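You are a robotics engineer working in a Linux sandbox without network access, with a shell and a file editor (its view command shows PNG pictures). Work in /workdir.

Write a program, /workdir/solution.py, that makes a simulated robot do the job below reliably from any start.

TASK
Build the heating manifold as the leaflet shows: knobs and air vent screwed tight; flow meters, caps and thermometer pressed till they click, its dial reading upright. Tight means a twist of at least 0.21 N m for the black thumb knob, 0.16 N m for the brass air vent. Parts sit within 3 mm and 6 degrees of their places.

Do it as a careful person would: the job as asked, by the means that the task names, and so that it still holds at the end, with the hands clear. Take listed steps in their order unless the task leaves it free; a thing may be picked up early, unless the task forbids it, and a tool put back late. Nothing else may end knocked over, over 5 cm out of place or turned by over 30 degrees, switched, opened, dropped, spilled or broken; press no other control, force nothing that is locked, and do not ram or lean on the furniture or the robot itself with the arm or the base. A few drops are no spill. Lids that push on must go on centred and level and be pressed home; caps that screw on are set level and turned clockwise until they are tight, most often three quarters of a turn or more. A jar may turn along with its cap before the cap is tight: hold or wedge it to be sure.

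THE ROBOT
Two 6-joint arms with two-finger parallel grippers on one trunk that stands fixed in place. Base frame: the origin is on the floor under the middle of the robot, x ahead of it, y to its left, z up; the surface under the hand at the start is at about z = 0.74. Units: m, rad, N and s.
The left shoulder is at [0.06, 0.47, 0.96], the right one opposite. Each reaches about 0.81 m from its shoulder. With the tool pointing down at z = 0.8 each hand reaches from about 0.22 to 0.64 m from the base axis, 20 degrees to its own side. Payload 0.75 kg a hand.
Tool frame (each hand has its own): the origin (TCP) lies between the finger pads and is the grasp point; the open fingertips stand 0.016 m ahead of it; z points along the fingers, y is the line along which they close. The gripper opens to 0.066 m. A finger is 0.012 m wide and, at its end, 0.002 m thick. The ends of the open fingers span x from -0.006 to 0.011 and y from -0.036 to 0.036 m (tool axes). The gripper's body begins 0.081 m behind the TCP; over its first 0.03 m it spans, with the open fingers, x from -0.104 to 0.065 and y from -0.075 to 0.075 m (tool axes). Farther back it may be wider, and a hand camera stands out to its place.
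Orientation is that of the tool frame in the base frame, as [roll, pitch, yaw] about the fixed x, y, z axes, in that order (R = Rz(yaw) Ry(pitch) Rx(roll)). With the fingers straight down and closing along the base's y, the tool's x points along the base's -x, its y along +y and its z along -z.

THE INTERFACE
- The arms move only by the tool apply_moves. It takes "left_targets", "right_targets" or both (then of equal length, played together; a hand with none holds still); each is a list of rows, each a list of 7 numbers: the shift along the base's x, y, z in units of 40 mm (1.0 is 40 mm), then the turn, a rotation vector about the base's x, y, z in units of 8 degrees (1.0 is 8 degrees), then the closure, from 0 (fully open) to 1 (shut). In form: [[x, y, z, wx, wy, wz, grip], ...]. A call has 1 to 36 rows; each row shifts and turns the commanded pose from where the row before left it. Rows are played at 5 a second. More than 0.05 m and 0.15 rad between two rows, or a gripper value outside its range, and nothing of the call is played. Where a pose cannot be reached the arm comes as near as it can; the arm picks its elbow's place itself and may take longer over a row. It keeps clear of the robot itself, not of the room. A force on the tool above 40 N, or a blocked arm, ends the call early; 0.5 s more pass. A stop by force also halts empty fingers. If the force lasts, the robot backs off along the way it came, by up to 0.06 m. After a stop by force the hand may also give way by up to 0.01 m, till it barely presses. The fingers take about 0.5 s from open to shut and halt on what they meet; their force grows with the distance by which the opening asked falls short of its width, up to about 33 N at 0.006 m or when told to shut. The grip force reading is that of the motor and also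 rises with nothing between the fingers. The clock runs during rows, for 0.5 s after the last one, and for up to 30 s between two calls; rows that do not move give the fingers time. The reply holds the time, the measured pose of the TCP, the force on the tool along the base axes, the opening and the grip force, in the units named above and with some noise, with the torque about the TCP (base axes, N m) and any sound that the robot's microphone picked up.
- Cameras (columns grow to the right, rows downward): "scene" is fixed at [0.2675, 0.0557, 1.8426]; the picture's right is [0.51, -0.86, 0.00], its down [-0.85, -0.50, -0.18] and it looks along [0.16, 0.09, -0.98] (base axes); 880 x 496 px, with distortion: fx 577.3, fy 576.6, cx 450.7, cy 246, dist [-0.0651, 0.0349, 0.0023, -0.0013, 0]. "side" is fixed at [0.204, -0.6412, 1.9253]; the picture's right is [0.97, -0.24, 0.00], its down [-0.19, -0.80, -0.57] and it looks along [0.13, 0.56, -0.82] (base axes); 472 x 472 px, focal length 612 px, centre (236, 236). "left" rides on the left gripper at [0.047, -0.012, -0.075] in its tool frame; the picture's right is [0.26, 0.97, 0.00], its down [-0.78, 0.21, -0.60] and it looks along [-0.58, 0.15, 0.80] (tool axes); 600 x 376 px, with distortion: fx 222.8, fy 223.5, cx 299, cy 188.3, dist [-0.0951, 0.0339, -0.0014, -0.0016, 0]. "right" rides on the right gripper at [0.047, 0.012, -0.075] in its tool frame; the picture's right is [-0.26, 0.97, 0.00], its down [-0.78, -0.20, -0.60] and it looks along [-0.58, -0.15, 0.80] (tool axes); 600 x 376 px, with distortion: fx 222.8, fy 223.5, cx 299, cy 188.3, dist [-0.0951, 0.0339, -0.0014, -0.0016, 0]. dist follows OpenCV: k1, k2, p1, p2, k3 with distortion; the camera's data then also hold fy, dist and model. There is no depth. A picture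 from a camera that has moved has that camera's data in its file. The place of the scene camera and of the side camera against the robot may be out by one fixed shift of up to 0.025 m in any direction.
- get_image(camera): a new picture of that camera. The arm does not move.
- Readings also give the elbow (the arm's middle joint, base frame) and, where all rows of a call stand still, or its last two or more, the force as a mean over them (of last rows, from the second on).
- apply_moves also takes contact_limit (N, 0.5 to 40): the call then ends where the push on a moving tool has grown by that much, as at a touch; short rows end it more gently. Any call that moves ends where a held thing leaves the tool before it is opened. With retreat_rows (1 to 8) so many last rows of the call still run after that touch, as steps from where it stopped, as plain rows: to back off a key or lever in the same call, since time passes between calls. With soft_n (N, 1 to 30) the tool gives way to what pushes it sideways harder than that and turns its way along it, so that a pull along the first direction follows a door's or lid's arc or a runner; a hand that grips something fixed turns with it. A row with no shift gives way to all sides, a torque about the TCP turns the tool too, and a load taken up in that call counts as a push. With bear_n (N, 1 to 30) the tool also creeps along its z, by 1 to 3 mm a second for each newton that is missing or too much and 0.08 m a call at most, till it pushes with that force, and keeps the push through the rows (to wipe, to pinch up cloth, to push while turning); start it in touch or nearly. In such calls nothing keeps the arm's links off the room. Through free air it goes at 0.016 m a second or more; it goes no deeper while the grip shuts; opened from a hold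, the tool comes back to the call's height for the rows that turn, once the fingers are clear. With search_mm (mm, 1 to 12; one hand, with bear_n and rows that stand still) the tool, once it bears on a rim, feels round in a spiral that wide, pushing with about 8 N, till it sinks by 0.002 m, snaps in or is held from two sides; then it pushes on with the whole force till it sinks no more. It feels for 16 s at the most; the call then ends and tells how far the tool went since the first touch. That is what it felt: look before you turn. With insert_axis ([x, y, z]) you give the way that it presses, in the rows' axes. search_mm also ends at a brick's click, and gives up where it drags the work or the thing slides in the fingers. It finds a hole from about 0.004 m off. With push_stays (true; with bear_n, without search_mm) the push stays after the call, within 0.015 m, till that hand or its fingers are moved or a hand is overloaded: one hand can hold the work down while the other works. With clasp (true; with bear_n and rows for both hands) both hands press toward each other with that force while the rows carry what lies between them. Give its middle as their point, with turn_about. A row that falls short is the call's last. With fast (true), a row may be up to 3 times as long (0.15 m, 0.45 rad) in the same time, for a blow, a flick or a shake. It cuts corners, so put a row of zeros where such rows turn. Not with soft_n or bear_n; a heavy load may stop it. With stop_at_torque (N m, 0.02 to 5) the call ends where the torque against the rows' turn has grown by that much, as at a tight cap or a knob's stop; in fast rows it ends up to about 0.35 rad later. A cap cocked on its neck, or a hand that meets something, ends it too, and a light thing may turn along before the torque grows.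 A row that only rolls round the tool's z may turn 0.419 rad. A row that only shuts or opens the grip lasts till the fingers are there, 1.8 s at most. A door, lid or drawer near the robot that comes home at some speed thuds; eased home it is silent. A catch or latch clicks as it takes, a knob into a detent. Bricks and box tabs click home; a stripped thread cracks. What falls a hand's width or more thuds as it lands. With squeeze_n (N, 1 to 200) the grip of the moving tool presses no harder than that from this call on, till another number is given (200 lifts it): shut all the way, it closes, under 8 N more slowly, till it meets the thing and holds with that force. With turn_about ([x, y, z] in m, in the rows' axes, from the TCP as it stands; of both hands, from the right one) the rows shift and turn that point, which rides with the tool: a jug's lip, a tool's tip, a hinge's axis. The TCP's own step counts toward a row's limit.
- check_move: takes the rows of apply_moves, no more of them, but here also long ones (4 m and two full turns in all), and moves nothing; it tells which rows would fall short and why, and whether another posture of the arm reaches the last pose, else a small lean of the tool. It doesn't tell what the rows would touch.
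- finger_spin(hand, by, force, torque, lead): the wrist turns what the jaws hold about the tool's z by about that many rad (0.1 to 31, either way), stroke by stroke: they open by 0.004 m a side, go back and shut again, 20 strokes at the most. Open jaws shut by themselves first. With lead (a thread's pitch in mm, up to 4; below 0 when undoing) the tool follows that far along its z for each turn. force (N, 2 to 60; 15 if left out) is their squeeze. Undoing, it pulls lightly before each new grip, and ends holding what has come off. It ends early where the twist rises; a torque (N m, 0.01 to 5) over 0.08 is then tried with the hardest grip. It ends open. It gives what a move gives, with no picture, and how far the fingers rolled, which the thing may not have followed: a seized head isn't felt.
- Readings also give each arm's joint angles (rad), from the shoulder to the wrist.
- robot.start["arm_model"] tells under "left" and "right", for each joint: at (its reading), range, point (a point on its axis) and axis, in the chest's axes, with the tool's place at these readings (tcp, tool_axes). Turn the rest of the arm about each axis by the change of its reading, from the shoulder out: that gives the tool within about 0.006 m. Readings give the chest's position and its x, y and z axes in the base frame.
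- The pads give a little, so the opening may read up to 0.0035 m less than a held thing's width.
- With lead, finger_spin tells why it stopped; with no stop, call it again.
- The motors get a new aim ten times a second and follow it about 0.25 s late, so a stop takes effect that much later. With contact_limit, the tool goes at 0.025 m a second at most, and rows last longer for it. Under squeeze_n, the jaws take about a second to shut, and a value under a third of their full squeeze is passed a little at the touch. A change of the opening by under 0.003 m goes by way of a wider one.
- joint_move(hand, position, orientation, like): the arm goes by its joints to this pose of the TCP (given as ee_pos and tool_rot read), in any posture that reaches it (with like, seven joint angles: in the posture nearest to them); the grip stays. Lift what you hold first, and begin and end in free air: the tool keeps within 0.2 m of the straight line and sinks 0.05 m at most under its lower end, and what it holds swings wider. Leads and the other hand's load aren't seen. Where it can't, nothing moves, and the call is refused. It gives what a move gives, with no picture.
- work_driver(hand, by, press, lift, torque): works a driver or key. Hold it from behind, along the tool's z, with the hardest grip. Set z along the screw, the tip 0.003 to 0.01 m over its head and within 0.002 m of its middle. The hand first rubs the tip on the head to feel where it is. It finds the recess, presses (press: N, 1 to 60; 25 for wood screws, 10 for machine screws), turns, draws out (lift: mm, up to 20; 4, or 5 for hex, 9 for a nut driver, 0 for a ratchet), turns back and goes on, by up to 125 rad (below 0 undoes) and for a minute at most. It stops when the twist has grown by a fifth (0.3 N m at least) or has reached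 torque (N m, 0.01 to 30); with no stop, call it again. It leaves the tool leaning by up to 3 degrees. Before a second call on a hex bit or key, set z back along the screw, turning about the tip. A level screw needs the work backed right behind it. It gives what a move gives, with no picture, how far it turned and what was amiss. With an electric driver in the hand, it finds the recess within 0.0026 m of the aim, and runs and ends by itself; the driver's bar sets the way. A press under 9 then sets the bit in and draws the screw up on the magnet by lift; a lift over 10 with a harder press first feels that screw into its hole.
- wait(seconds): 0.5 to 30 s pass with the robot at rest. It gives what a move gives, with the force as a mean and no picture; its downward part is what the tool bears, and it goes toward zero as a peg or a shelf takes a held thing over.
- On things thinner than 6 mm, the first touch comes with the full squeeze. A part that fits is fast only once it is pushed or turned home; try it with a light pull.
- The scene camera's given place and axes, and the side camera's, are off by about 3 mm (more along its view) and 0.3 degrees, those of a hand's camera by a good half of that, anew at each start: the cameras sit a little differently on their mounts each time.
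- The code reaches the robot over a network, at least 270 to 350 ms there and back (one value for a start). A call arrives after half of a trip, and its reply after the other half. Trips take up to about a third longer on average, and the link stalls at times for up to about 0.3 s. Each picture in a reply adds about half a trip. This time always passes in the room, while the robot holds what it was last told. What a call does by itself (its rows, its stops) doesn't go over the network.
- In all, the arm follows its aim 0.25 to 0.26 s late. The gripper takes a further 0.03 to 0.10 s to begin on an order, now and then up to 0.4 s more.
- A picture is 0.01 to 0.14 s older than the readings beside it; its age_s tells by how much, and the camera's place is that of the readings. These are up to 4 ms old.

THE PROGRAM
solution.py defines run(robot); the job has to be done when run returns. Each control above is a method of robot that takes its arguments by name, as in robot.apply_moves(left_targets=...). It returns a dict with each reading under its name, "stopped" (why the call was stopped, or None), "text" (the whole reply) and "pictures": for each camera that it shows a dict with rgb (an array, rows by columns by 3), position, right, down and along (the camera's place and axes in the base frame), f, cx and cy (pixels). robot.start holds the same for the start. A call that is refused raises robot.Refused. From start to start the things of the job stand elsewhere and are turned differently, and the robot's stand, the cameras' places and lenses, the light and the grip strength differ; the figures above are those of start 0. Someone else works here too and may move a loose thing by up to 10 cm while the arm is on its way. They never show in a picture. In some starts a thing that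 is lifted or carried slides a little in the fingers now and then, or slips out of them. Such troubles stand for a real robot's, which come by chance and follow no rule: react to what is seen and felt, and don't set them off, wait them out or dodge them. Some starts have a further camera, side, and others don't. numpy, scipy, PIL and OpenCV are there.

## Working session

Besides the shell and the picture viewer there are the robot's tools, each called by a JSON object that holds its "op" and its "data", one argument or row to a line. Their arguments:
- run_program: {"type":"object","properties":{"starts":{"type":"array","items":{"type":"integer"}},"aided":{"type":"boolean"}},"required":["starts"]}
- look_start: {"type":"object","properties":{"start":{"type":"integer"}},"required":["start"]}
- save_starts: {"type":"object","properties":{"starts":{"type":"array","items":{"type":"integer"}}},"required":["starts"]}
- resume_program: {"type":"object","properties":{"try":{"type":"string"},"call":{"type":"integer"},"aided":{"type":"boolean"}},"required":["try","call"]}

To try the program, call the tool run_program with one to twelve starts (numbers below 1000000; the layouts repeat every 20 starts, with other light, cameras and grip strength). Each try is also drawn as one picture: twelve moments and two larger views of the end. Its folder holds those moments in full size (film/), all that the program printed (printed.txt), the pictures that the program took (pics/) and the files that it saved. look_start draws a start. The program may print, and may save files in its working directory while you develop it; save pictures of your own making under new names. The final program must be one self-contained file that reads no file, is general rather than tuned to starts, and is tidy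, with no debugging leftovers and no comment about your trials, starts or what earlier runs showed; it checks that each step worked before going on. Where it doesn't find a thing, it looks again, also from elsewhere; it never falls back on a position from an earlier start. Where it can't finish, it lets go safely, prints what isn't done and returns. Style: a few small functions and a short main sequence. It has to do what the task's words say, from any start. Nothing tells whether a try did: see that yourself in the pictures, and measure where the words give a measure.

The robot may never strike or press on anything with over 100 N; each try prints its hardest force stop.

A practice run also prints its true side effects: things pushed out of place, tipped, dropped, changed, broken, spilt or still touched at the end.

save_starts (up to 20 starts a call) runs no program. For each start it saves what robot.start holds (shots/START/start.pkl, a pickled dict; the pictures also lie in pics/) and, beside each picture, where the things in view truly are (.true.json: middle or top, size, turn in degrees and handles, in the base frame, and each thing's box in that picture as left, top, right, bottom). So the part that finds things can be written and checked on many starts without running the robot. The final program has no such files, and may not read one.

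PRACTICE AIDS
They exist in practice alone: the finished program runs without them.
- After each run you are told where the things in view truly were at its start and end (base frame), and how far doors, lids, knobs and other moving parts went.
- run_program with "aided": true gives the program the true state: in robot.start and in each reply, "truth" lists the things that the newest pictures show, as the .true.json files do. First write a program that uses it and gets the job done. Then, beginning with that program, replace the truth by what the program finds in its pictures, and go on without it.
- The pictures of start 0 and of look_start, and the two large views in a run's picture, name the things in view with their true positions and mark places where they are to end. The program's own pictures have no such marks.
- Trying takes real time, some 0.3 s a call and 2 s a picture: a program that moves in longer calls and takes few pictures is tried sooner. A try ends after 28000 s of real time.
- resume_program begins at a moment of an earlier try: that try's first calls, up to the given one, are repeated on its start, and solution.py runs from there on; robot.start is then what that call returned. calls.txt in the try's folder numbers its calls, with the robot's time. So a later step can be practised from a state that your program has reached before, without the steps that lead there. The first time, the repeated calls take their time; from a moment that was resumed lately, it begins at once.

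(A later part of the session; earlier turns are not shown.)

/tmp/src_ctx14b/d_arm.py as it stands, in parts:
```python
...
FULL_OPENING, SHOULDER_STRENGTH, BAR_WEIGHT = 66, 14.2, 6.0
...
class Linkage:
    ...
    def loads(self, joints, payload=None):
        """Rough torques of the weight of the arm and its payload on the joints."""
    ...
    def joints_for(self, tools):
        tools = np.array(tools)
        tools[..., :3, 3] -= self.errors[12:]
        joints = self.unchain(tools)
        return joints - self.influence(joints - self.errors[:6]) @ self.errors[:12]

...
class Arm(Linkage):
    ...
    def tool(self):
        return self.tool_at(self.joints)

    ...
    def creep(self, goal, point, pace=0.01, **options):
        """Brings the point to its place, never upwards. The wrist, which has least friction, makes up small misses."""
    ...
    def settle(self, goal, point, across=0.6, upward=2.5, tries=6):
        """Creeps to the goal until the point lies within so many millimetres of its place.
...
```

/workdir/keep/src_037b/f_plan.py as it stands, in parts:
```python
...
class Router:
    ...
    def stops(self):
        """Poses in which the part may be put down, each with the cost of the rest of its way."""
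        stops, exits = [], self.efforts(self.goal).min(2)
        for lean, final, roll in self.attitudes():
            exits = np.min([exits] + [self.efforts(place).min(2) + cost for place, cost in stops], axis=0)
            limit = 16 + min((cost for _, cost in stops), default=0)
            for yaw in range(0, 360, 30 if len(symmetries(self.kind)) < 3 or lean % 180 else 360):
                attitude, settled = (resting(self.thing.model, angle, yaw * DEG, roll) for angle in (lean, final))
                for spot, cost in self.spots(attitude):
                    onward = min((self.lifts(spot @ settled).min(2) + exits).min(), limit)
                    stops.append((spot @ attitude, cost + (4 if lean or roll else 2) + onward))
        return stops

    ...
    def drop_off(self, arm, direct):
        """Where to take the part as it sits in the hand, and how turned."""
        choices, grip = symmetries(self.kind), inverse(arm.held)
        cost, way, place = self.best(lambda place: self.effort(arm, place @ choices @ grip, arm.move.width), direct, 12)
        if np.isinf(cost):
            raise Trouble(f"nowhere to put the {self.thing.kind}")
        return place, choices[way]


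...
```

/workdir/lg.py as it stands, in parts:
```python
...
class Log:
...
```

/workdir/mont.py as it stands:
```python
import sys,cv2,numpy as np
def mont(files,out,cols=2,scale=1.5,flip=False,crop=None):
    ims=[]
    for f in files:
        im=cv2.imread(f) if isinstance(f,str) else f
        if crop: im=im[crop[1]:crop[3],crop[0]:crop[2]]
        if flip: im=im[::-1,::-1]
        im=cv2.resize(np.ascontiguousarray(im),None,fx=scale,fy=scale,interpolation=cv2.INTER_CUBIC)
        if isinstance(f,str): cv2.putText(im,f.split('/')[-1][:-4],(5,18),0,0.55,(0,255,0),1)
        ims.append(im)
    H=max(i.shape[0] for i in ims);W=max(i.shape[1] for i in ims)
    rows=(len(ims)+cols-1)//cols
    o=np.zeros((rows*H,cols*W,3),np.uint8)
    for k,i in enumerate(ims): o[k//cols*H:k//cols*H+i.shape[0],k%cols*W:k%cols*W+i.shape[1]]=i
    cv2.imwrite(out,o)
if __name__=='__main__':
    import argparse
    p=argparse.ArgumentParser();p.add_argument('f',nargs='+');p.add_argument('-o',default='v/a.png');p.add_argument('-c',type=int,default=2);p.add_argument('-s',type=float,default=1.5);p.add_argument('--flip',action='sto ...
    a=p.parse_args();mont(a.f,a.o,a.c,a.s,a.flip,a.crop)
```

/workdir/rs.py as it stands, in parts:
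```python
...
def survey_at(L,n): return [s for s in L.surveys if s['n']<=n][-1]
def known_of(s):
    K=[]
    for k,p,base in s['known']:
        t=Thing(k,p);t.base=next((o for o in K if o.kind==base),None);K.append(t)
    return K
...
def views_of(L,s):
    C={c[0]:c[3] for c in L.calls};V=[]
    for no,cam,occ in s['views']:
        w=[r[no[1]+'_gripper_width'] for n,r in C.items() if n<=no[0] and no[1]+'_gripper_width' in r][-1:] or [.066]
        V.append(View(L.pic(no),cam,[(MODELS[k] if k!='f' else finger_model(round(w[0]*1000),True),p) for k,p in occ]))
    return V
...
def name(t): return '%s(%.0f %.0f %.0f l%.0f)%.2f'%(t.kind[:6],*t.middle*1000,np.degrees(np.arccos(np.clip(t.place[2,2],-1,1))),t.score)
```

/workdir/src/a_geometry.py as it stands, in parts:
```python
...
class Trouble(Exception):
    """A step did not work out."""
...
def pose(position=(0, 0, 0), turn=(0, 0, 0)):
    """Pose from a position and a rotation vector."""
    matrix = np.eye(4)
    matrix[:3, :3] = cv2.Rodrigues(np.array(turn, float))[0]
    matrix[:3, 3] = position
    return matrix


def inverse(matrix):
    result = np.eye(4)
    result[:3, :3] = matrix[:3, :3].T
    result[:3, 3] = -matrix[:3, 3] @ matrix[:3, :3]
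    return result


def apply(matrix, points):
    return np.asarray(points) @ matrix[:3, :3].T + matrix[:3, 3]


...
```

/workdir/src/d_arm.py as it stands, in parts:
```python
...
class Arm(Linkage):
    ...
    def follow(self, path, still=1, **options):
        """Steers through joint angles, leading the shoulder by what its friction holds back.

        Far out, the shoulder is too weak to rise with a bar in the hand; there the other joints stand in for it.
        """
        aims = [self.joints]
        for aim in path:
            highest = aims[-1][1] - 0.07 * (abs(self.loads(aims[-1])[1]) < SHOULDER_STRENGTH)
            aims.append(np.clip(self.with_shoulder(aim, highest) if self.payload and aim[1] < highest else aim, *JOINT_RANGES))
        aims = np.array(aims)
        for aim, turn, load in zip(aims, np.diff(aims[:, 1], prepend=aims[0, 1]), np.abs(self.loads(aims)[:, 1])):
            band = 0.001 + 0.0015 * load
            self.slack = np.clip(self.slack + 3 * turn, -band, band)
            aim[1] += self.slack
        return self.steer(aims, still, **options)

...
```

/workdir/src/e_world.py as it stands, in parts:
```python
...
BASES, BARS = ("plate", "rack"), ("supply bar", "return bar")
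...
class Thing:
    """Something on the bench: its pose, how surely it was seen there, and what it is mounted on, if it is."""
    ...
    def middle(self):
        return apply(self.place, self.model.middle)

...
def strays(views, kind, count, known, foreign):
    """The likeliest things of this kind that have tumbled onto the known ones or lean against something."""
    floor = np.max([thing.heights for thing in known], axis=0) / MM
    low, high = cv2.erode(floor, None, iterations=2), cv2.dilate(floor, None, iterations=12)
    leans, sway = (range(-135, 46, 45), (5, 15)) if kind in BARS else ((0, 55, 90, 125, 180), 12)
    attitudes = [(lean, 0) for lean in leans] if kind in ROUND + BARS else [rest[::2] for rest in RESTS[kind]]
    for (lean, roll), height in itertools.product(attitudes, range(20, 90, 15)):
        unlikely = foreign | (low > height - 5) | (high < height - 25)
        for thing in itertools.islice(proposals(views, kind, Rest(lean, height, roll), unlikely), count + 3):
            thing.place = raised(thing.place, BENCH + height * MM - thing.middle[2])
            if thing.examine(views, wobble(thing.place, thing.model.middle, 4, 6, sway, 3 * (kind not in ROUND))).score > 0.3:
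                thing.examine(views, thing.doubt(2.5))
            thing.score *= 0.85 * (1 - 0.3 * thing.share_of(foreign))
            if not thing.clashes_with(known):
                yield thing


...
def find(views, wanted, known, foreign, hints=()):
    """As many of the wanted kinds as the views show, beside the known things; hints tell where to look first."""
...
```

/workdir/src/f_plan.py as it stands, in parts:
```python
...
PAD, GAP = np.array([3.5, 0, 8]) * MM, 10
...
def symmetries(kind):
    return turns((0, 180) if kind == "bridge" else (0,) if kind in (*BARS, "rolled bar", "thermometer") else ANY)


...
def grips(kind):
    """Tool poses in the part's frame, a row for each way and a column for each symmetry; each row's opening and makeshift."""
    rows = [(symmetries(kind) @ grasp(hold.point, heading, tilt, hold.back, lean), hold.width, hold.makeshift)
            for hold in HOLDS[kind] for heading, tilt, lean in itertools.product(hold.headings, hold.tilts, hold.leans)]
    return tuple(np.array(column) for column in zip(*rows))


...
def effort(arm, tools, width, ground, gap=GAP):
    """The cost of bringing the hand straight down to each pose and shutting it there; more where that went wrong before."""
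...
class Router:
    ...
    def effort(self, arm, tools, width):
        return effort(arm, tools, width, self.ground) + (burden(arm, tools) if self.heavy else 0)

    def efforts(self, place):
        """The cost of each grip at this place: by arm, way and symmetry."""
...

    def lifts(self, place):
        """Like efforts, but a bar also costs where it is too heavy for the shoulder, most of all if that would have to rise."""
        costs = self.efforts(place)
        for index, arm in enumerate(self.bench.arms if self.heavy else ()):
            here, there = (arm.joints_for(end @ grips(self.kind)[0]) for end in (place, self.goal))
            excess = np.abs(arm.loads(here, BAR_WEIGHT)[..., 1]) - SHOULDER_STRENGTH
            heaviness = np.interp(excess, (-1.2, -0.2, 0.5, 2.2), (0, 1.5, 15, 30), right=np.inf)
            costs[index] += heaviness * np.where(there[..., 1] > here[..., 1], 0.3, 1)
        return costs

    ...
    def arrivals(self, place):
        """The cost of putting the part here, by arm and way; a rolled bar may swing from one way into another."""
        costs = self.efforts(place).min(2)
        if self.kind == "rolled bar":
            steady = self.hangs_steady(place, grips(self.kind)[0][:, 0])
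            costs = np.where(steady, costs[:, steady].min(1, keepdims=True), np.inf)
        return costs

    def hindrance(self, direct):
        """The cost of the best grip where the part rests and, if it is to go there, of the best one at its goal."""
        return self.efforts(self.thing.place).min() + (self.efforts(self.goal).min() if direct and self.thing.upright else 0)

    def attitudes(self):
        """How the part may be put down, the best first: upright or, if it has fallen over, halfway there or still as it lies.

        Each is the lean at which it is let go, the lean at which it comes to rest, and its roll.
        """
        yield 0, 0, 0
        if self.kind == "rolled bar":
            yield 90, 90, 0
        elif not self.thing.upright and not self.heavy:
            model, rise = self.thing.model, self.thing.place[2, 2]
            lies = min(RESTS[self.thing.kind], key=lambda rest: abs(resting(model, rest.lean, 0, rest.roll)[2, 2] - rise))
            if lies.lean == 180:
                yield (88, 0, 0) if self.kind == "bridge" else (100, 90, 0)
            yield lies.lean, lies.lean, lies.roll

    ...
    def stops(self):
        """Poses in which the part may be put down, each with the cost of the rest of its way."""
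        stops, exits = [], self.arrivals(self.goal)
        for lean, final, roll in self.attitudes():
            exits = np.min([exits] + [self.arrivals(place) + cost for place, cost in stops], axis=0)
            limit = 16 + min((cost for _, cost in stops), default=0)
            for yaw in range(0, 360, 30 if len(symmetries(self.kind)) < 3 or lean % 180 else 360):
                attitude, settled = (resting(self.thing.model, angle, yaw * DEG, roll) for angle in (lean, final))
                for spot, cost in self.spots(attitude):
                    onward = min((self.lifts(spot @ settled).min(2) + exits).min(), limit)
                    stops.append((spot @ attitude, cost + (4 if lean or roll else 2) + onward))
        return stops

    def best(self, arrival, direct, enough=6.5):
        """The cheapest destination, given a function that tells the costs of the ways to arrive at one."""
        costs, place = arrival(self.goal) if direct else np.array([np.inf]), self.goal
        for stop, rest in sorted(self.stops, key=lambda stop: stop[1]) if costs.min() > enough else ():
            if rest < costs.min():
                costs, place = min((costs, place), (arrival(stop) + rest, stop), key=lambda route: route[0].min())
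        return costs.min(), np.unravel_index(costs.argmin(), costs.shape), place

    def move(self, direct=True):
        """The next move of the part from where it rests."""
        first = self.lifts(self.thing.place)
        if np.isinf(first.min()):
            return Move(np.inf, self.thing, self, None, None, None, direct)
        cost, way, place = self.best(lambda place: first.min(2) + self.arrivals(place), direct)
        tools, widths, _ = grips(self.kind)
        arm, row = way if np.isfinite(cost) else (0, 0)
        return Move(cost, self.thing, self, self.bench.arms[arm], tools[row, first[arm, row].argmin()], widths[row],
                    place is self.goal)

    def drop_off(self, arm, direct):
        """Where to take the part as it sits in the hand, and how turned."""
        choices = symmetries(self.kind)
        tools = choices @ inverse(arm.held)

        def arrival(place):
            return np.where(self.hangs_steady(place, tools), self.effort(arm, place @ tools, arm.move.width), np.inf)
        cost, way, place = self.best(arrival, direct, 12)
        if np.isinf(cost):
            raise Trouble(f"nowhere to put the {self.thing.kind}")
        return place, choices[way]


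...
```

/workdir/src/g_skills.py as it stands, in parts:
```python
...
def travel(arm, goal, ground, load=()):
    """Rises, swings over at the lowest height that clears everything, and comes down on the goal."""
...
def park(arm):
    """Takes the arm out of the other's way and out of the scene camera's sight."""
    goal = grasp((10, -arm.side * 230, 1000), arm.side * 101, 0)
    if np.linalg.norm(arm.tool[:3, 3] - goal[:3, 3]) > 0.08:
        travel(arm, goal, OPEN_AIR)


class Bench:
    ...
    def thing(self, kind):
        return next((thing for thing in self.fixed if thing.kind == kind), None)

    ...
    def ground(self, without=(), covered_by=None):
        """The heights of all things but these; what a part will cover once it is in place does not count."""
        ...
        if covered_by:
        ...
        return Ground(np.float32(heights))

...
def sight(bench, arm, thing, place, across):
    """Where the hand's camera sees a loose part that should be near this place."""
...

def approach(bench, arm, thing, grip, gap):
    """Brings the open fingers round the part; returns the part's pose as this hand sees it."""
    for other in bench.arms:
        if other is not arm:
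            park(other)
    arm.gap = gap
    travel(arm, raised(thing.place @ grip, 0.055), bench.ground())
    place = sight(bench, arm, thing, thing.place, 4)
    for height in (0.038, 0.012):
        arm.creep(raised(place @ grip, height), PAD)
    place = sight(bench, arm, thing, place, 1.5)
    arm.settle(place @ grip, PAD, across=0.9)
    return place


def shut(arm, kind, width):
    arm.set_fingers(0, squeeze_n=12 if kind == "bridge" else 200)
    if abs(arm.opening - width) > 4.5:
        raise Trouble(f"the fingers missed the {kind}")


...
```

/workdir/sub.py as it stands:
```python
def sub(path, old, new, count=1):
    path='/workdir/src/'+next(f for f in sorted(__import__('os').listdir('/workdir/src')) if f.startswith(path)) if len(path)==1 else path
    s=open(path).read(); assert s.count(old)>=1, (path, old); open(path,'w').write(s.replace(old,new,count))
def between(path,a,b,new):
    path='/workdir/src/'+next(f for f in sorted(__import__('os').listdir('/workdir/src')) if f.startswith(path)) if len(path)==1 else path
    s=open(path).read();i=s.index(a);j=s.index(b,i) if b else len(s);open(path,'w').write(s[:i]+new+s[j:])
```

```bash
cd /workdir; for s in 1302 1304 1308; do echo == $s; awk '/DROP/{f=1} f' runs/038_start$s/log.txt | grep -vE "fit#[0-9]+ assembly|travel [LR] |  -> *cpu|survey|free_hands|do_step" | cut -c1-150 | head -48; done
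```

```text
== 1302
  84   295       DROP at row 11 of 16
  87   303     let_go L 33 -> 
  87   303   TROUBLE in mount : dropped
 123   405   found 19 of 20, cpu 74
 123   405   TROUBLE in next_move : no supply bar in sight
 158   530   found 20 of 20, cpu 63
 158   530       supply bar(450.8 48.1 804.9|-17.7 -0.9 y175.6) 0.53
 158   530   TROUBLE in next_move : no way to take the supply bar
 193   656   found 20 of 20, cpu 17
 193   656   TROUBLE in next_move : no way to take the supply bar
== 1304
  46   156       DROP at row 12 of 16
  49   163     let_go L 33 -> 
  49   163   TROUBLE in mount : dropped
  85   266   found 20 of 20, cpu 102
  85   266       supply bar(482.5 45.3 792.5|62.4 -0.3 y179.7) 0.62
  85   266       knob(406.0 -273.8 740.0|-0.0 -0.0 y0.0) 0.59
  85   266   next_move 0 -> Move(11.2 supply bar(482.5 45.3 792.5|62.4 -0.3 y179.7) L tilt53 w18 aside) cpu13
  85   266   pick Move(11.2 supply bar(482.5 45.3 792.5|62.4 -0.3 y179.7) L tilt53 w18 aside)
  85   266     approach L supply bar(482.5 45.3 792.5|62.4 -0.3 y179.7) (-26.3 2.2 4.8|10.0 -11.8 y-177.9) 42
  87   302       fit#53 supply bar 0.49/0.31 [3.2 0.4 1.3|0.4 -0.6 0.3]
  87   302       fit#54 supply bar 0.40/0.22 [2.3 0.7 2.9|0.4 1.7 0.9]
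  87   302       fit#55 supply bar 0.33/0.43 [3.9 -0.0 -1.1|1.7 -0.1 0.7]
  90   306       fit#56 supply bar 0.53/0.29 [0.6 0.3 0.8|0.0 -0.1 0.0]
  90   306       fit#57 supply bar 0.47/0.23 [0.7 0.4 0.7|0.1 0.3 -0.0]
  90   306       fit#58 supply bar 0.34/0.39 [0.7 0.2 0.6|0.2 -0.0 0.1]
  96   315       settle L (502.4 48.0 815.9|51.3 -11.6 y-4.1) -> True [-0.4 0.7 -1.0|0.8 0.5 -0.0]
  96   315       -> (486.2 46.0 794.6|63.1 0.2 y179.1)
  97   316     shut L supply bar 18 ->  w17.2 F[-4  4  4]
  98   319     check_swing L
  99   319       fit#59 supply bar 0.45/0.30 [-0.3 -0.5 -1.3|-1.1 -1.6 -1.0]
  99   319       fit#60 supply bar 0.45/0.31 [-4.6 -0.6 2.3|-0.9 8.3 -0.7]
  99   319       fit#61 supply bar 0.45/0.31 [-9.4 -0.8 5.2|-0.5 18.1 -0.2]
  99   319       fit#62 supply bar 0.13/0.33 [-11.3 -0.3 2.4|1.5 15.5 3.2]
  99   319       fit#63 supply bar 0.21/0.65 [5.8 3.5 -4.3|9.8 -20.8 -5.6]
  99   319       ->  (488.9 52.7 830.4|67.8 11.1 y171.2)w17.3 F[-7 11 -2]
 100   319     fit#64 supply bar 0.44/0.31 [0.0 -0.2 0.0|0.1 -0.0 -0.0]
 100   319     fit#65 supply bar 0.45/0.31 [0.0 -0.2 -0.0|0.0 0.1 0.0]
 100   319     fit#66 supply bar 0.44/0.31 [0.0 -0.0 -0.0|-0.0 0.0 -0.0]
 100   319   TROUBLE in drop_off : nowhere to put the supply bar
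 100   319   TROUBLE in drop_off : nowhere to put the supply bar
 100   319   TROUBLE in drop_off : nowhere to put the supply bar
 101   322   lower L (488.9 52.3 830.4|67.8 11.1 y171.0) -6 ->  [-2.1 -1.0 -10.5|0.4 0.2 0.2]w17.2 F[-5  8 -2]
 102   324   lower L (488.9 52.3 830.4|67.8 11.1 y171.0) -12 ->  [0.0 -0.7 -11.3|0.8 -0.8 -0.2]w17.2 F[-6  9 -1]
 103   326   lower L (488.9 52.3 830.4|67.8 11.1 y171.0) -18 ->  [-0.1 -0.3 -17.4|0.5 -0.7 0.4]w17.2 F[-6 10  0]
 104   327   lower L (488.9 52.3 830.4|67.8 11.1 y171.0) -24 ->  [0.5 -1.0 -21.6|-0.1 -0.7 0.5]w17.2 F[-6  8  0]
 105   329   lower L (488.9 52.3 830.4|67.8 11.1 y171.0) -30 ->  [0.9 -0.8 -26.9|0.0 -0.6 0.3]w17.3 F[-4  6  2]
 106   330   lower L (488.9 52.3 830.4|67.8 11.1 y171.0) -36 ->  [1.5 -0.3 -31.1|0.1 -0.5 0.0]w17.3 F[-5  8  5]
 107   332   lower L (488.9 52.3 830.4|67.8 11.1 y171.0) -42 ->  [5.7 -0.2 -32.6|0.9 -1.2 -0.5]w17.4 F[-4  8 11]
 110   337   let_go L 27.4 -> 
 146   440   found 19 of 20, cpu 116
 146   440       supply bar(592.0 76.7 770.2|-77.3 -12.6 y20.8) 0.56
 146   440       insert(226.0 136.5 834.3|-53.2 -31.1 y14.0) 0.33
 146   440   next_move 0 -> Move(10.0 supply bar(592.0 76.7 770.2|-77.3 -12.6 y20.8) L tilt40 w21 own) cpu11
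 146   440   pick Move(10.0 supply bar(592.0 76.7 770.2|-77.3 -12.6 y20.8) L tilt40 w21 own)
 146   440     approach L supply bar(592.0 76.7 770.2|-77.3 -12.6 y20.8) (6.4 1.4 52.1|-48.5 -9.2 y12.0) 45
 148   476       fit#83 supply bar 0.54/0.75 [1.4 -0.0 1.1|0.2 -1.2 -0.0]
 148   476       fit#84 supply bar 0.42/0.71 [1.5 -0.1 0.6|-1.3 -0.9 -0.5]
 148   476       fit#85 supply bar 0.37/0.76 [1.0 -0.6 2.1|-1.5 -1.4 -0.8]
== 1308
  71   210       DROP at row 17 of 18
  74   219     let_go L 33 -> 
  74   219   TROUBLE in mount : dropped
 110   323   found 20 of 20, cpu 97
 110   323       supply bar(505.3 20.1 789.2|89.2 0.8 y54.2) 0.61
 110   323   TROUBLE in next_move : no way to take the supply bar
 145   450   found 20 of 20, cpu 9
 145   450   TROUBLE in next_move : no way to take the supply bar
 180   556   found 20 of 20, cpu 12
 180   556   TROUBLE in next_move : no way to take the supply bar
 215   664   found 20 of 20, cpu 13
 215   664   TROUBLE in next_move : no way to take the supply bar
```

```bash
cd /workdir; for s in 1300 1304 1305 1306 1307 1309; do echo == $s; awk '/DROP/{f=1} f' runs/038_start$s/log.txt | grep -E "DROP|next_move|TROUBLE|found|  (supply|return) bar\(|shut|drop_off|-> +\(|let_go|!!" | cut -c1-135 | sed 's/   */ /g'| head -42; done
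```

```text
== 1300
 67 196 DROP at row 11 of 19
 70 204 let_go L 33 -> 
 70 204 TROUBLE in mount : dropped
 106 306 found 19 of 20, cpu 83
 106 306 TROUBLE in next_move : no supply bar in sight
 141 432 found 19 of 20, cpu 77
 141 432 TROUBLE in next_move : no supply bar in sight
 176 558 found 20 of 20, cpu 66
 176 558 supply bar(465.3 96.4 775.8|-0.2 -0.1 y-2.6) 0.59
 176 558 next_move 0 -> Move(1.3 supply bar(465.3 96.4 775.8|-0.2 -0.1 y-2.6) L tilt31 w21 own)
 183 602 -> (465.4 95.3 776.2|-1.6 0.7 y-3.0)
 184 603 shut L supply bar 21 -> w21.2 F[0 0 3]
 186 605 drop_off L True -> (552.2 92.1 764.0|0.0 0.0 y0.1),(0.0 0.0 0.0|0.0 0.0 y0.0)
 191 614 -> (551.0 92.2 762.9|-0.2 0.0 y0.1)
 205 639 let_go L 45 -> 
 206 639 next_move 1 -> Move(0.3 return bar(286.5 41.7 738.8|-0.5 -0.1 y3.8) L tilt10 w21 own)
 212 651 -> (286.5 39.7 740.9|-1.2 0.8 y3.6)
 213 652 shut L return bar 21 -> w21.2 F[0 0 5]
 215 654 drop_off L True -> (478.2 92.0 764.0|0.0 0.0 y0.1),(0.0 0.0 0.0|0.0 0.0 y0.0)
 215 654 DROP at row 9 of 16
 218 662 let_go L 33 -> 
 218 662 TROUBLE in mount : dropped
 254 763 found 19 of 19, cpu 9
 254 763 return bar(377.3 55.2 740.1|0.0 0.2 y0.6) 0.65
 254 763 next_move 1 -> Move(0.7 return bar(377.3 55.2 740.1|0.0 0.2 y0.6) L tilt18 w21 own)
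 260 785 -> (379.0 54.3 740.8|-1.2 0.7 y0.5)
 261 786 shut L return bar 21 -> w20.9 F[ 1 -1 8]
 263 788 drop_off L True -> (478.2 92.0 764.0|0.0 0.0 y0.1),(0.0 0.0 0.0|0.0 0.0 y0.0)
 268 797 -> (476.7 92.3 763.2|-0.2 0.1 y0.1)
 277 811 let_go L 45 -> 
== 1304
 46 156 DROP at row 12 of 16
 49 163 let_go L 33 -> 
 49 163 TROUBLE in mount : dropped
 85 266 found 20 of 20, cpu 102
 85 266 supply bar(482.5 45.3 792.5|62.4 -0.3 y179.7) 0.62
 85 266 next_move 0 -> Move(11.2 supply bar(482.5 45.3 792.5|62.4 -0.3 y179.7) L tilt53 w18 aside) cpu13
 96 315 -> (486.2 46.0 794.6|63.1 0.2 y179.1)
 97 316 shut L supply bar 18 -> w17.2 F[-4 4 4]
 99 319 -> (488.9 52.7 830.4|67.8 11.1 y171.2)w17.3 F[-7 11 -2]
 100 319 TROUBLE in drop_off : nowhere to put the supply bar
 100 319 TROUBLE in drop_off : nowhere to put the supply bar
 100 319 TROUBLE in drop_off : nowhere to put the supply bar
 110 337 let_go L 27.4 -> 
 146 440 found 19 of 20, cpu 116
 146 440 supply bar(592.0 76.7 770.2|-77.3 -12.6 y20.8) 0.56
 146 440 next_move 0 -> Move(10.0 supply bar(592.0 76.7 770.2|-77.3 -12.6 y20.8) L tilt40 w21 own) cpu11
 159 492 -> (593.7 76.9 771.3|-77.4 -12.6 y32.5)
 160 493 shut L supply bar 21 -> w21.8 F[ 1 -2 2]
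 162 495 -> (584.7 87.9 785.3|-55.0 -13.8 y28.2)w20.8 F[-11 12 -3]
 163 495 drop_off L True -> (296.6 44.0 740.1|0.0 0.0 y180.0),(0.0 0.0 0.0|0.0 0.0 y0.0)
 164 502 !! apply_moves None | left hand out of reach, approached as far as the arm can: row 11 (row 11: the arm is stretched
 165 503 !! apply_moves stopped in row 3 (left hand): the force on the tool passed its limit at 40 N (the readings are from a
 165 503 TROUBLE in travel : stopped in row 3 (left hand): the force on the tool passed its limit at 40 N (the readings are from 
 165 503 drop_off L -> (296.6 44.0 740.1|0.0 0.0 y180.0),(0.0 0.0 0.0|0.0 0.0 y0.0)
 166 507 !! apply_moves None | left hand out of reach, approached as far as the arm can: row 13 (row 13: the arm is stretched
 167 508 !! apply_moves stopped in row 1 (left hand): the force on the tool passed its limit at 40 N (the readings are from a
 167 508 TROUBLE in travel : stopped in row 1 (left hand): the force on the tool passed its limit at 40 N (the readings are from 
 167 508 drop_off L -> (296.6 44.0 740.1|0.0 0.0 y180.0),(0.0 0.0 0.0|0.0 0.0 y0.0)
 168 512 !! apply_moves None | left hand out of reach, approached as far as the arm can: row 12 (row 12: joint 2 at its end (
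 169 516 !! apply_moves None | left hand out of reach, approached as far as the arm can: row 13 (row 13: joint 2 at its end (
 170 517 !! apply_moves None | left hand out of reach, approached as far as the arm can: row 1 (row 1: joint 2 at its end (1 
 170 517 TROUBLE in travel : the left hand fell short
 172 519 !! apply_moves None | left hand out of reach, approached as far as the arm can: row 2 (row 2: joint 2 at its end (1 is
 173 521 !! apply_moves None | left hand out of reach, approached as far as the arm can: row 3 (row 3: joint 2 at its end (1 is
 174 522 !! apply_moves None | left hand out of reach, approached as far as the arm can: row 3 (row 3: joint 2 at its end (1 is
 175 524 !! apply_moves stopped in row 4 (left hand): the arm was blocked; the commanded pose is now the measured one | left ha
 175 524 TROUBLE in lower : stopped in row 4 (left hand): the arm was blocked; the commanded pose is now the measured one
 177 526 !! apply_moves None | left hand out of reach, approached as far as the arm can: row 1 (row 1: joint 2, 3 at its end (1
 177 526 let_go L 30.8 -> 
 178 528 !! apply_moves None | left hand out of reach, approached as far as the arm can: row 1 (row 1: joint 2, 3 at its end (1
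 178 528 TROUBLE in travel : the left hand fell short
 179 529 !! apply_moves None | left hand out of reach, approached as far as the arm can: row 1 (row 1: joint 2, 3 at its end (1
== 1305
 47 159 DROP at row 14 of 17
 50 167 let_go L 33 -> 
 50 167 TROUBLE in mount : dropped
 86 271 found 20 of 20, cpu 119
 86 271 supply bar(499.1 47.4 775.1|15.0 -1.4 y3.5) 0.57
 86 271 next_move 0 -> Move(22.7 supply bar(499.1 47.4 775.1|15.0 -1.4 y3.5) L tilt37 w21 own) cpu3
 92 314 -> (499.4 48.2 775.0|14.9 -1.0 y3.1)
 93 315 shut L supply bar 21 -> w21.2 F[ 2 -1 5]
 95 317 -> (491.4 55.3 810.0|20.3 -3.6 y-1.0)w21.2 F[-13 8 -4]
 96 317 drop_off L True -> (506.2 43.1 764.0|0.0 0.0 y0.4),(0.0 0.0 0.0|0.0 0.0 y0.0)
 101 335 -> (506.7 42.9 764.0|-0.5 0.0 y0.5)
 120 370 -> (507.0 42.5 763.8|-0.6 0.1 y0.4)
 127 382 let_go L 45 -> 
 128 382 next_move 1 -> Move(7.4 bridge(376.7 -10.2 740.1|-0.0 0.0 y-91.2) L tilt10 w20 aside)
 141 403 -> (376.9 -5.7 742.4|0.2 -0.6 y-91.0)
 142 405 shut L bridge 20 -> w19.4 F[-1 1 3]
 144 408 drop_off L False -> (324.0 64.0 740.0|0.0 0.0 y90.0),(0.0 0.0 0.0|0.0 0.0 y180.0)
 154 425 let_go L 44 -> 
 155 425 next_move 1 -> Move(2.7 return bar(242.6 -32.3 739.5|0.1 0.1 y-173.8) L tilt31 w21 own)
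 161 437 -> (244.4 -28.7 738.8|0.6 -0.3 y-174.0)
 162 439 shut L return bar 21 -> w20.9 F[0 1 6]
 164 441 drop_off L True -> (432.2 42.5 764.0|0.0 0.0 y0.4),(0.0 0.0 0.0|0.0 0.0 y0.0)
 164 441 DROP at row 31 of 40
 167 453 let_go L 33 -> 
 167 453 TROUBLE in mount : dropped
 203 557 found 19 of 19, cpu 83
 203 557 return bar(345.9 54.7 783.2|-32.9 40.9 y144.6) 0.54
 203 557 next_move 1 -> Move(3.4 return bar(345.9 54.7 783.2|-32.9 40.9 y144.6) L tilt35 w21 own)
 209 602 TROUBLE in approach : the return bar is not where it was
 246 712 found 19 of 19, cpu 19
 246 712 next_move 1 -> Move(4.8 return bar(347.5 51.1 781.1|-28.5 40.2 y137.0) L tilt40 w21 own)
 255 749 -> (346.9 46.7 782.9|-25.1 35.2 y135.4)
 256 750 TROUBLE in shut : the fingers missed the return bar
 258 753 let_go L 10 -> 
 294 857 found 19 of 19, cpu 42
 294 857 return bar(348.7 46.3 781.3|-28.2 39.0 y137.0) 0.60
 294 857 next_move 1 -> Move(5.4 return bar(348.7 46.3 781.3|-28.2 39.0 y137.0) L tilt42 w21 own)
 309 912 -> (353.7 40.5 784.0|-28.2 31.0 y140.4)
 310 913 TROUBLE in shut : the fingers missed the return bar
 312 916 let_go L 10.2 -> 
 348 1020 found 19 of 19, cpu 50
 348 1020 return bar(354.9 36.0 784.1|-31.8 29.1 y145.2) 0.59
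== 1306
 84 279 DROP at row 14 of 16
 87 287 let_go L 33 -> 
 87 287 TROUBLE in mount : dropped
 123 388 found 20 of 20, cpu 92
 123 388 supply bar(494.9 64.8 783.7|64.6 -3.3 y-177.3) 0.52
 123 388 next_move 0 -> Move(8.6 supply bar(494.9 64.8 783.7|64.6 -3.3 y-177.3) L tilt27 w21 own) cpu15
 133 436 -> (494.8 63.4 785.2|64.6 -3.4 y-176.3)
 134 438 shut L supply bar 21 -> w21.7 F[-4 4 2]
 136 440 -> (531.1 58.8 799.4|-3.5 4.1 y175.1)w21.1 F[-13 13 -5]
 137 440 drop_off L True -> (331.4 64.0 740.1|0.0 0.0 y0.0),(0.0 0.0 0.0|0.0 0.0 y0.0)
 138 448 !! apply_moves None | left hand out of reach, approached as far as the arm can: row 20 (row 20: the arm is stretched
 139 449 !! apply_moves stopped in row 3 (left hand): the force on the tool passed its limit at 40 N (the readings are from a
 139 449 TROUBLE in travel : stopped in row 3 (left hand): the force on the tool passed its limit at 40 N (the readings are from 
 139 449 drop_off L -> (331.4 64.0 740.1|0.0 0.0 y0.0),(0.0 0.0 0.0|0.0 0.0 y0.0)
 140 453 !! apply_moves None | left hand out of reach, approached as far as the arm can: row 16 (row 16: joint 5 at its end (
 140 453 TROUBLE in travel : the left hand fell short
 140 453 drop_off L -> (331.4 64.0 740.1|0.0 0.0 y0.0),(0.0 0.0 0.0|0.0 0.0 y0.0)
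 163 492 let_go L 45 -> 
 200 594 found 20 of 20, cpu 48
 200 594 next_move 0 -> Move(5.6 supply bar(334.2 62.7 738.4|-0.5 0.0 y178.2) L tilt10 w21 aside)
 207 636 -> (333.9 63.0 740.0|-1.2 0.3 y177.7)
 208 638 shut L supply bar 21 -> w21.1 F[ 1 -2 5]
 210 640 drop_off L False -> (460.3 477.6 740.1|0.0 0.0 y-120.0),(0.0 0.0 0.0|0.0 0.0 y0.0)
 224 665 let_go L 45 -> 
 225 665 next_move 0 -> Move(2.1 supply bar(461.8 477.7 740.1|0.0 0.0 y-120.0) L tilt36 w21 own)
 232 681 -> (462.6 475.1 740.9|0.2 -0.0 y-119.6)
 233 682 TROUBLE in shut : the fingers missed the supply bar
 235 685 let_go L 39.8 -> 
 272 792 found 20 of 20, cpu 12
 272 792 next_move 0 -> Move(3.0 supply bar(461.7 477.4 740.1|-0.1 -0.4 y-119.7) L tilt31 w21 own)
 279 820 -> (462.3 476.7 740.9|0.5 0.7 y-119.9)
 280 821 shut L supply bar 21 -> w21.2 F[3 1 4]
 282 824 drop_off L True -> (502.8 59.3 764.0|0.0 0.0 y0.1),(0.0 0.0 0.0|0.0 0.0 y0.0)
 288 839 -> (501.2 59.8 765.1|-0.4 -0.0 y0.0)
 295 851 let_go L 45 -> 
 296 851 next_move 1 -> Move(0.2 return bar(256.6 74.8 737.6|-0.5 0.0 y-0.2) L tilt10 w21 own)
 304 865 -> (256.5 74.9 739.8|-1.2 -0.1 y-0.0)
 305 866 shut L return bar 21 -> w21.0 F[-1 2 4]
 307 868 drop_off L True -> (428.8 59.2 764.0|0.0 0.0 y0.1),(0.0 0.0 0.0|0.0 0.0 y0.0)
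 307 868 DROP at row 16 of 17
 310 876 let_go L 33 -> 
 310 876 TROUBLE in mount : dropped
== 1307
 47 154 DROP at row 14 of 15
 50 163 let_go L 33 -> 
 50 163 TROUBLE in mount : dropped
 86 265 found 20 of 20, cpu 129
 86 265 supply bar(519.5 54.1 776.4|-0.5 -0.1 y0.9) 0.57
 86 265 next_move 0 -> Move(7.8 supply bar(519.5 54.1 776.4|-0.5 -0.1 y0.9) L tilt36 w21 own)
 94 309 -> (519.1 54.1 776.7|-1.3 0.1 y1.0)
 95 310 shut L supply bar 21 -> w20.9 F[ 1 -2 5]
 97 313 drop_off L True -> (530.3 63.7 764.0|0.0 0.0 y0.2),(0.0 0.0 0.0|0.0 0.0 y0.0)
 102 321 -> (529.9 64.2 764.7|-0.4 0.2 y0.2)
 109 333 let_go L 45 -> 
 110 333 next_move 1 -> Move(0.4 return bar(265.7 6.0 738.9|-0.3 0.1 y4.3) L tilt18 w21 own)
 117 345 -> (265.1 5.9 741.2|0.1 0.1 y4.5)
 118 347 shut L return bar 21 -> w21.0 F[0 0 4]
 120 349 drop_off L True -> (456.3 63.5 764.0|0.0 0.0 y0.2),(0.0 0.0 0.0|0.0 0.0 y0.0)
 120 349 DROP at row 9 of 16
 123 356 let_go L 33 -> 
 123 356 TROUBLE in mount : dropped
 159 459 found 19 of 19, cpu 62
 159 459 return bar(353.4 28.6 740.0|0.1 0.0 y1.8) 0.62
 159 459 next_move 1 -> Move(0.6 return bar(353.4 28.6 740.0|0.1 0.0 y1.8) L tilt18 w21 own)
 166 501 -> (353.6 27.6 740.2|-1.0 0.7 y1.8)
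 167 503 shut L return bar 21 -> w21.3 F[0 0 4]
 169 505 drop_off L True -> (456.3 63.5 764.0|0.0 0.0 y0.2),(0.0 0.0 0.0|0.0 0.0 y0.0)
 174 514 -> (456.6 63.3 764.0|-0.5 0.1 y-0.0)
 188 540 -> (456.4 63.4 764.0|-0.4 0.1 y0.0)
 205 569 -> (456.6 63.7 764.2|-0.5 0.1 y0.0)
 213 582 let_go L 45 -> 
== 1309
 69 209 DROP at row 16 of 16
 72 218 let_go L 33 -> 
 72 218 TROUBLE in mount : dropped
 108 323 found 19 of 20, cpu 84
 108 323 TROUBLE in next_move : no supply bar in sight
 143 450 found 20 of 20, cpu 77
 143 450 supply bar(492.7 96.8 776.2|-0.4 0.2 y1.2) 0.54
 143 450 next_move 0 -> Move(3.3 supply bar(492.7 96.8 776.2|-0.4 0.2 y1.2) L tilt31 w21 own)
 150 494 -> (492.9 96.3 776.3|-1.7 0.7 y0.6)
 151 495 shut L supply bar 21 -> w21.1 F[-3 2 4]
 153 497 drop_off L True -> (502.7 91.8 764.0|0.0 0.0 y-0.1),(0.0 0.0 0.0|0.0 0.0 y0.0)
 158 505 -> (502.3 90.6 764.4|-0.4 0.2 y-0.0)
 165 518 let_go L 45 -> 
 166 518 next_move 1 -> Move(0.0 return bar(256.7 116.5 738.5|-0.7 -0.2 y5.9) L tilt1 w21 own)
 173 531 -> (256.5 116.2 740.6|-0.7 0.2 y5.9)
 174 532 shut L return bar 21 -> w20.8 F[0 1 2]
 176 535 drop_off L True -> (428.7 91.9 764.0|0.0 0.0 y-0.1),(0.0 0.0 0.0|0.0 0.0 y0.0)
 176 535 DROP at row 16 of 18
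 179 543 let_go L 33 -> 
 179 543 TROUBLE in mount : dropped
 215 648 found 19 of 19, cpu 80
 215 648 return bar(254.2 90.5 748.9|78.9 4.2 y-2.8) 0.50
 215 648 next_move 1 -> Move(0.2 return bar(254.2 90.5 748.9|78.9 4.2 y-2.8) L tilt1 w21 own)
 222 692 -> (250.3 91.0 755.8|85.9 4.0 y-170.5)
 223 694 shut L return bar 21 -> w21.1 F[-2 2 3]
 225 696 -> (255.4 92.1 783.1|61.6 3.4 y3.8)w21.1 F[ 2 -2 -12]
 226 696 drop_off L True -> (428.7 91.9 764.0|0.0 0.0 y-0.1),(0.0 0.0 0.0|0.0 0.0 y0.0)
 231 710 -> (428.8 90.2 764.4|-0.2 -0.1 y-0.2)
 238 722 let_go L 45 -> 
```

```bash
cd /workdir; ./ll 038 1305 246 258 150; cat tt.py | head -5; python3 tt.py 038_1305 255 2>&1 | grep -i "return" | cut -c1-200; grep "fit#" runs/038_start1305/log.txt | awk '$1>=246 && $1<=255' | head -3
```

```text
246 travel L (9.3 226.6 1008 y79) -> [-2.6 -0.2 0.6|-0.1 -0.3 -0.4]
246 found 19 of 19, cpu 19
246 -> cpu21
246 do_step 1
246 next_move 1 -> Move(4.8 return bar(347.5 51.1 781.1|-28.5 40.2 y137) L tilt40 w21 own)
246 pick Move(4.8 return bar(347.5 51.1 781.1|-28.5 40.2 y137) L tilt40 w21 own)
246 approach L return bar(347.5 51.1 781.1|-28.5 40.2 y137) (10.5 4.7 38.5|-66 -24 y-156) 31
247 travel L (328 83.3 821.9|5.4 -39.6 y126.5) -> [3.5 -1.7 5.2|-0.2 -0.5 -0.1]
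248 fit#144 return bar 0.53/0.84 [-3.3 1.4 1.7|-4.6 -3.5 -0.1]
248 fit#145 return bar 0.50/0.74 [-3.9 2.2 2.1|-4.2 -3.5 0.1]
248 fit#146 return bar 0.36/0.89 [-2.3 2.2 2.5|-4.6 -5.5 1.4]
251 fit#147 return bar 0.45/0.82 [2.7 -5.9 0.1|-1.5 -1.1 0]
251 fit#148 return bar 0.36/0.72 [2.9 -5.7 -0.2|-1.1 -0.6 -0.6]
251 fit#149 return bar 0.30/0.87 [2.4 -5.3 0.3|-1.5 -0.7 -0.9]
255 settle L (328.8 77.1 763.8|8.7 -45.7 y126.3) -> True [0.3 0.7 -38.2|-0.4 -0.8 -0.2]
255 -> (346.9 46.7 782.9|-25.1 35.2 y135.4)
256 TROUBLE in shut : the fingers missed the return bar
256 free_hands 
258 let_go L 10 -> 
# python3 tt.py 026_160 call [name]: the truth at (or last before) that call
import pickle,sys,glob,numpy as np
f=glob.glob('runs/'+sys.argv[1].replace('_','*start'))[0];L=pickle.load(open(f+'/log.pkl','rb'));n0=int(sys.argv[2]);name=sys.argv[3] if len(sys.argv)>3 else ''
c=[c for c in L['calls'] if c[0]<=n0 and c[3].get('truth')][-1];print(c[0],c[1],c[2].get('camera',''),end=': ')
for t in c[3]['truth']:
 248   737       fit#144 return bar 0.53/0.84 [-3.3 1.4 1.7|-4.6 -3.5 -0.1]
 248   737       fit#145 return bar 0.50/0.74 [-3.9 2.2 2.1|-4.2 -3.5 0.1]
 248   737       fit#146 return bar 0.36/0.89 [-2.3 2.2 2.5|-4.6 -5.5 1.4]
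```

```bash
cd /workdir; for c in 203 246 248 251 290; do python3 tt.py 038_1305 $c return; done; python3 lg.py 038_1305 144 147
```

```text
203 apply_moves : blue-banded re 344 72 763 y-137.0 t127 [280.  45.  44.] | 
246 apply_moves : blue-banded re 346 68 764 y-140.0 t133 [280.  45.  44.] | 
248 get_image left: blue-banded re 346 68 764 y-140.0 t133 [280.  45.  44.] | 
251 get_image left: blue-banded re 349 62 764 y-140.0 t133 [280.  45.  44.] | 
290 apply_moves : blue-banded re 349 62 764 y-140.0 t133 [280.  45.  44.] | 
```

View /workdir/v/a.png

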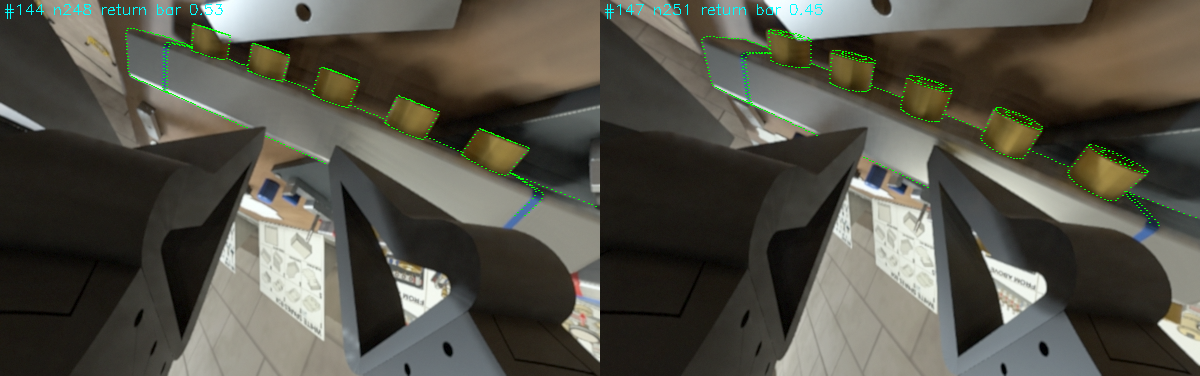

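```bash
cd /workdir; grep -c "out of reach" runs/03[26]_*/log.txt | grep -v ":0"; cp -r src keep/src_038; python3 - <<'E'
exec(open('sub.py').read())
between('f','    def lifts(self, place):','    def hindrance(self','''    def heaviness(self, start, end):
        """The cost of each grip in which a bar is too heavy for the shoulder, most of all if that has to rise on the way."""
        costs, tools = [], grips(self.kind)[0]
        for arm in self.bench.arms if self.heavy else ():
            here, there = arm.joints_for(start @ tools), arm.joints_for(end @ tools)
            excess = np.abs(arm.loads(here, BAR_WEIGHT)[..., 1]) - SHOULDER_STRENGTH
            cost = np.interp(excess, (-1.2, -0.2, 0.5, 2.2), (0, 1.5, 15, 30), right=np.inf)
            costs.append(cost * np.where(there[..., 1] > here[..., 1], 0.3, 1))
        return np.array(costs or 0)

''')
sub('f','''            yield 90, 90, 0
''','''            yield from ((-45, 0, 0), (90, 90, 0), (125, 90, 0))
''')
sub('f','stops, exits = [], self.arrivals(self.goal)','stops, exits = [], self.efforts(self.goal).min(2)')
sub('f','[self.arrivals(place) + cost for place','[self.efforts(place).min(2) + cost for place')
sub('f','''                    onward = min((self.lifts(spot @ settled).min(2) + exits).min(), limit)
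''','''                    lifts = self.efforts(spot @ settled) + self.heaviness(spot @ settled, self.goal)
                    onward = min((lifts.min(2) + exits).min(), limit)
''')
sub('f','''        first = self.lifts(self.thing.place)
''','''        first = self.efforts(self.thing.place)
''')
sub('f','''        cost, way, place = self.best(lambda place: first.min(2) + self.arrivals(place), direct)
''','''        cost, way, place = self.best(
            lambda place: (first + self.heaviness(self.thing.place, place)).min(2) + self.efforts(place).min(2), direct)
''')
between('f','''        choices = symmetries(self.kind)
        tools = choices @''','''        if np.isinf(cost):
            raise Trouble(f"nowhere''','''        choices, grip = symmetries(self.kind), inverse(arm.held)
        cost, way, place = self.best(lambda place: self.effort(arm, place @ choices @ grip, arm.move.width), direct, 12)
''')
sub('d','''            highest = aims[-1][1] - 0.07 * (abs(self.loads(aims[-1])[1]) < SHOULDER_STRENGTH)
''','''            highest = min(aims[-1][1] - 0.07 * (abs(self.loads(aims[-1])[1]) < SHOULDER_STRENGTH), aim[1] + 0.25)
''')
between('g','def approach(','def shut(','''def approach(bench, arm, thing, grip, gap):
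    """Brings the open fingers round the part; returns the part's pose as this hand sees it.

    They come from above or, where a rolled bar overhangs the grip, along their own line.
    """
    for other in bench.arms:
        if other is not arm:
            park(other)
    arm.gap, tool = gap, thing.place @ grip
    way = -tool[:3, 2] if thing.kind in BARS and apply(tool, PAD)[2] < thing.middle[2] else np.array([0, 0, 1])
    travel(arm, pose(0.055 * way) @ tool, bench.ground())
    place = sight(bench, arm, thing, thing.place, 4)
    for distance in (0.038, 0.012):
        arm.creep(pose(distance * way) @ place @ grip, PAD)
    place = sight(bench, arm, thing, place, 1.5)
    arm.settle(place @ grip, PAD, across=0.9)
    return place


''')
sub('e','''    low, high = cv2.erode(floor, None, iterations=2), cv2.dilate(floor, None, iterations=12)
''','''    low, high = cv2.erode(floor, None, iterations=2), cv2.dilate(floor, None, iterations=60 if kind in BARS else 12)
''')
E
grep -n "CELL" src/c_vision.py | head -3
cat > t_bar3.py <<'E'
# python3 t_bar3.py RUN:call ... : find the bars again in that survey
exec(open('rs.py').read())
for a in A:
    run,n=a.split(':');L=Log(run);s=survey_at(L,int(n));t=time.process_time();T={}
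    for c in L.calls:
        for x in c[3].get('truth',[]) if c[0]<=s['n'] else ():
            if 'bar' in x['name']: T[x['name'].split('banded ')[1]]=x
    F=find(views_of(L,s),[k for k in s['wanted'] if k in BARS],known_of(s),s['foreign'],[Thing(k,p) for k,p in s['hints'] if k in BARS]);out=[]
    for k in BARS:
        if k not in s['wanted']: continue
        f=[f for f in F if f.kind==k];x=T[k]
        out.append('%s true(%.0f %.0f %.0f t%d) -> %s'%(k[:3],*np.array(x['centre'])*1000+np.r_[s['errors'][1][12:14]*1000,0],x['tilt'],name(f[0])[6:] if f else None))
    print(a,'%.0fs'%(time.process_time()-t),' | '.join(out),flush=True)
E
(python3 t_bar3.py 038_1300:106 038_1300:141 038_1302:123 038_1302:158 037_1304:999 037_1303:999 > /tmp/o1 2>&1 & python3 t_bar3.py 038_1309:108 038_1309:215 038_1307:86 037_1305:999 037_1311:999 > /tmp/o2 2>&1; wait); cat /tmp/o1 /tmp/o2
```

```text
runs/032_start251/log.txt:1
runs/032_start258/log.txt:1
runs/036_start1266/log.txt:1
runs/036_start1267/log.txt:1
runs/036_start1277/log.txt:3
11:CELL = 2 * MM
12:GRID = np.stack(np.meshgrid(np.arange(0.12, 0.82, CELL), np.arange(-0.46, 0.70, CELL), indexing="ij"), -1)
038_1300:106 75s sup true(457 93 798 t0) -> (458 96 798 l0)0.59 | ret true(278 38 762 t0) -> (278 41 761 l0)0.60
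038_1300:141 74s sup true(457 93 798 t0) -> (457 97 797 l0)0.61 | ret true(278 38 762 t0) -> (279 42 761 l0)0.54
038_1302:123 58s sup true(442 46 780 t162) -> (451 47 782 l162)0.51 | ret true(246 52 762 t0) -> (255 54 763 l0)0.56
038_1302:158 60s sup true(442 46 780 t162) -> (451 47 781 l162)0.53 | ret true(246 52 762 t0) -> (255 54 763 l0)0.55
037_1304:999 61s ret true(319 83 763 t127) -> (317 84 764 l128)0.63
037_1303:999 69s sup true(644 48 762 t0) -> (637 55 762 l0)0.60 | ret true(492 55 794 t28) -> (484 61 794 l27)0.62
038_1309:108 57s sup true(483 95 798 t0) -> (485 96 798 l0)0.51 | ret true(247 113 762 t0) -> (249 116 760 l1)0.57
038_1309:215 77s ret true(271 90 762 t90) -> (274 92 760 l80)0.50
038_1307:86 64s sup true(513 53 798 t0) -> (512 54 798 l0)0.57 | ret true(259 5 762 t0) -> (258 5 761 l0)0.57
037_1305:999 131s sup true(509 39 799 t71) -> (520 47 785 l71)0.57 | ret true(330 59 770 t82) -> (336 65 770 l82)0.51
037_1311:999 131s sup true(422 42 770 t137) -> (418 45 775 l136)0.59 | ret true(330 38 757 t133) -> (327 42 757 l135)0.60
```

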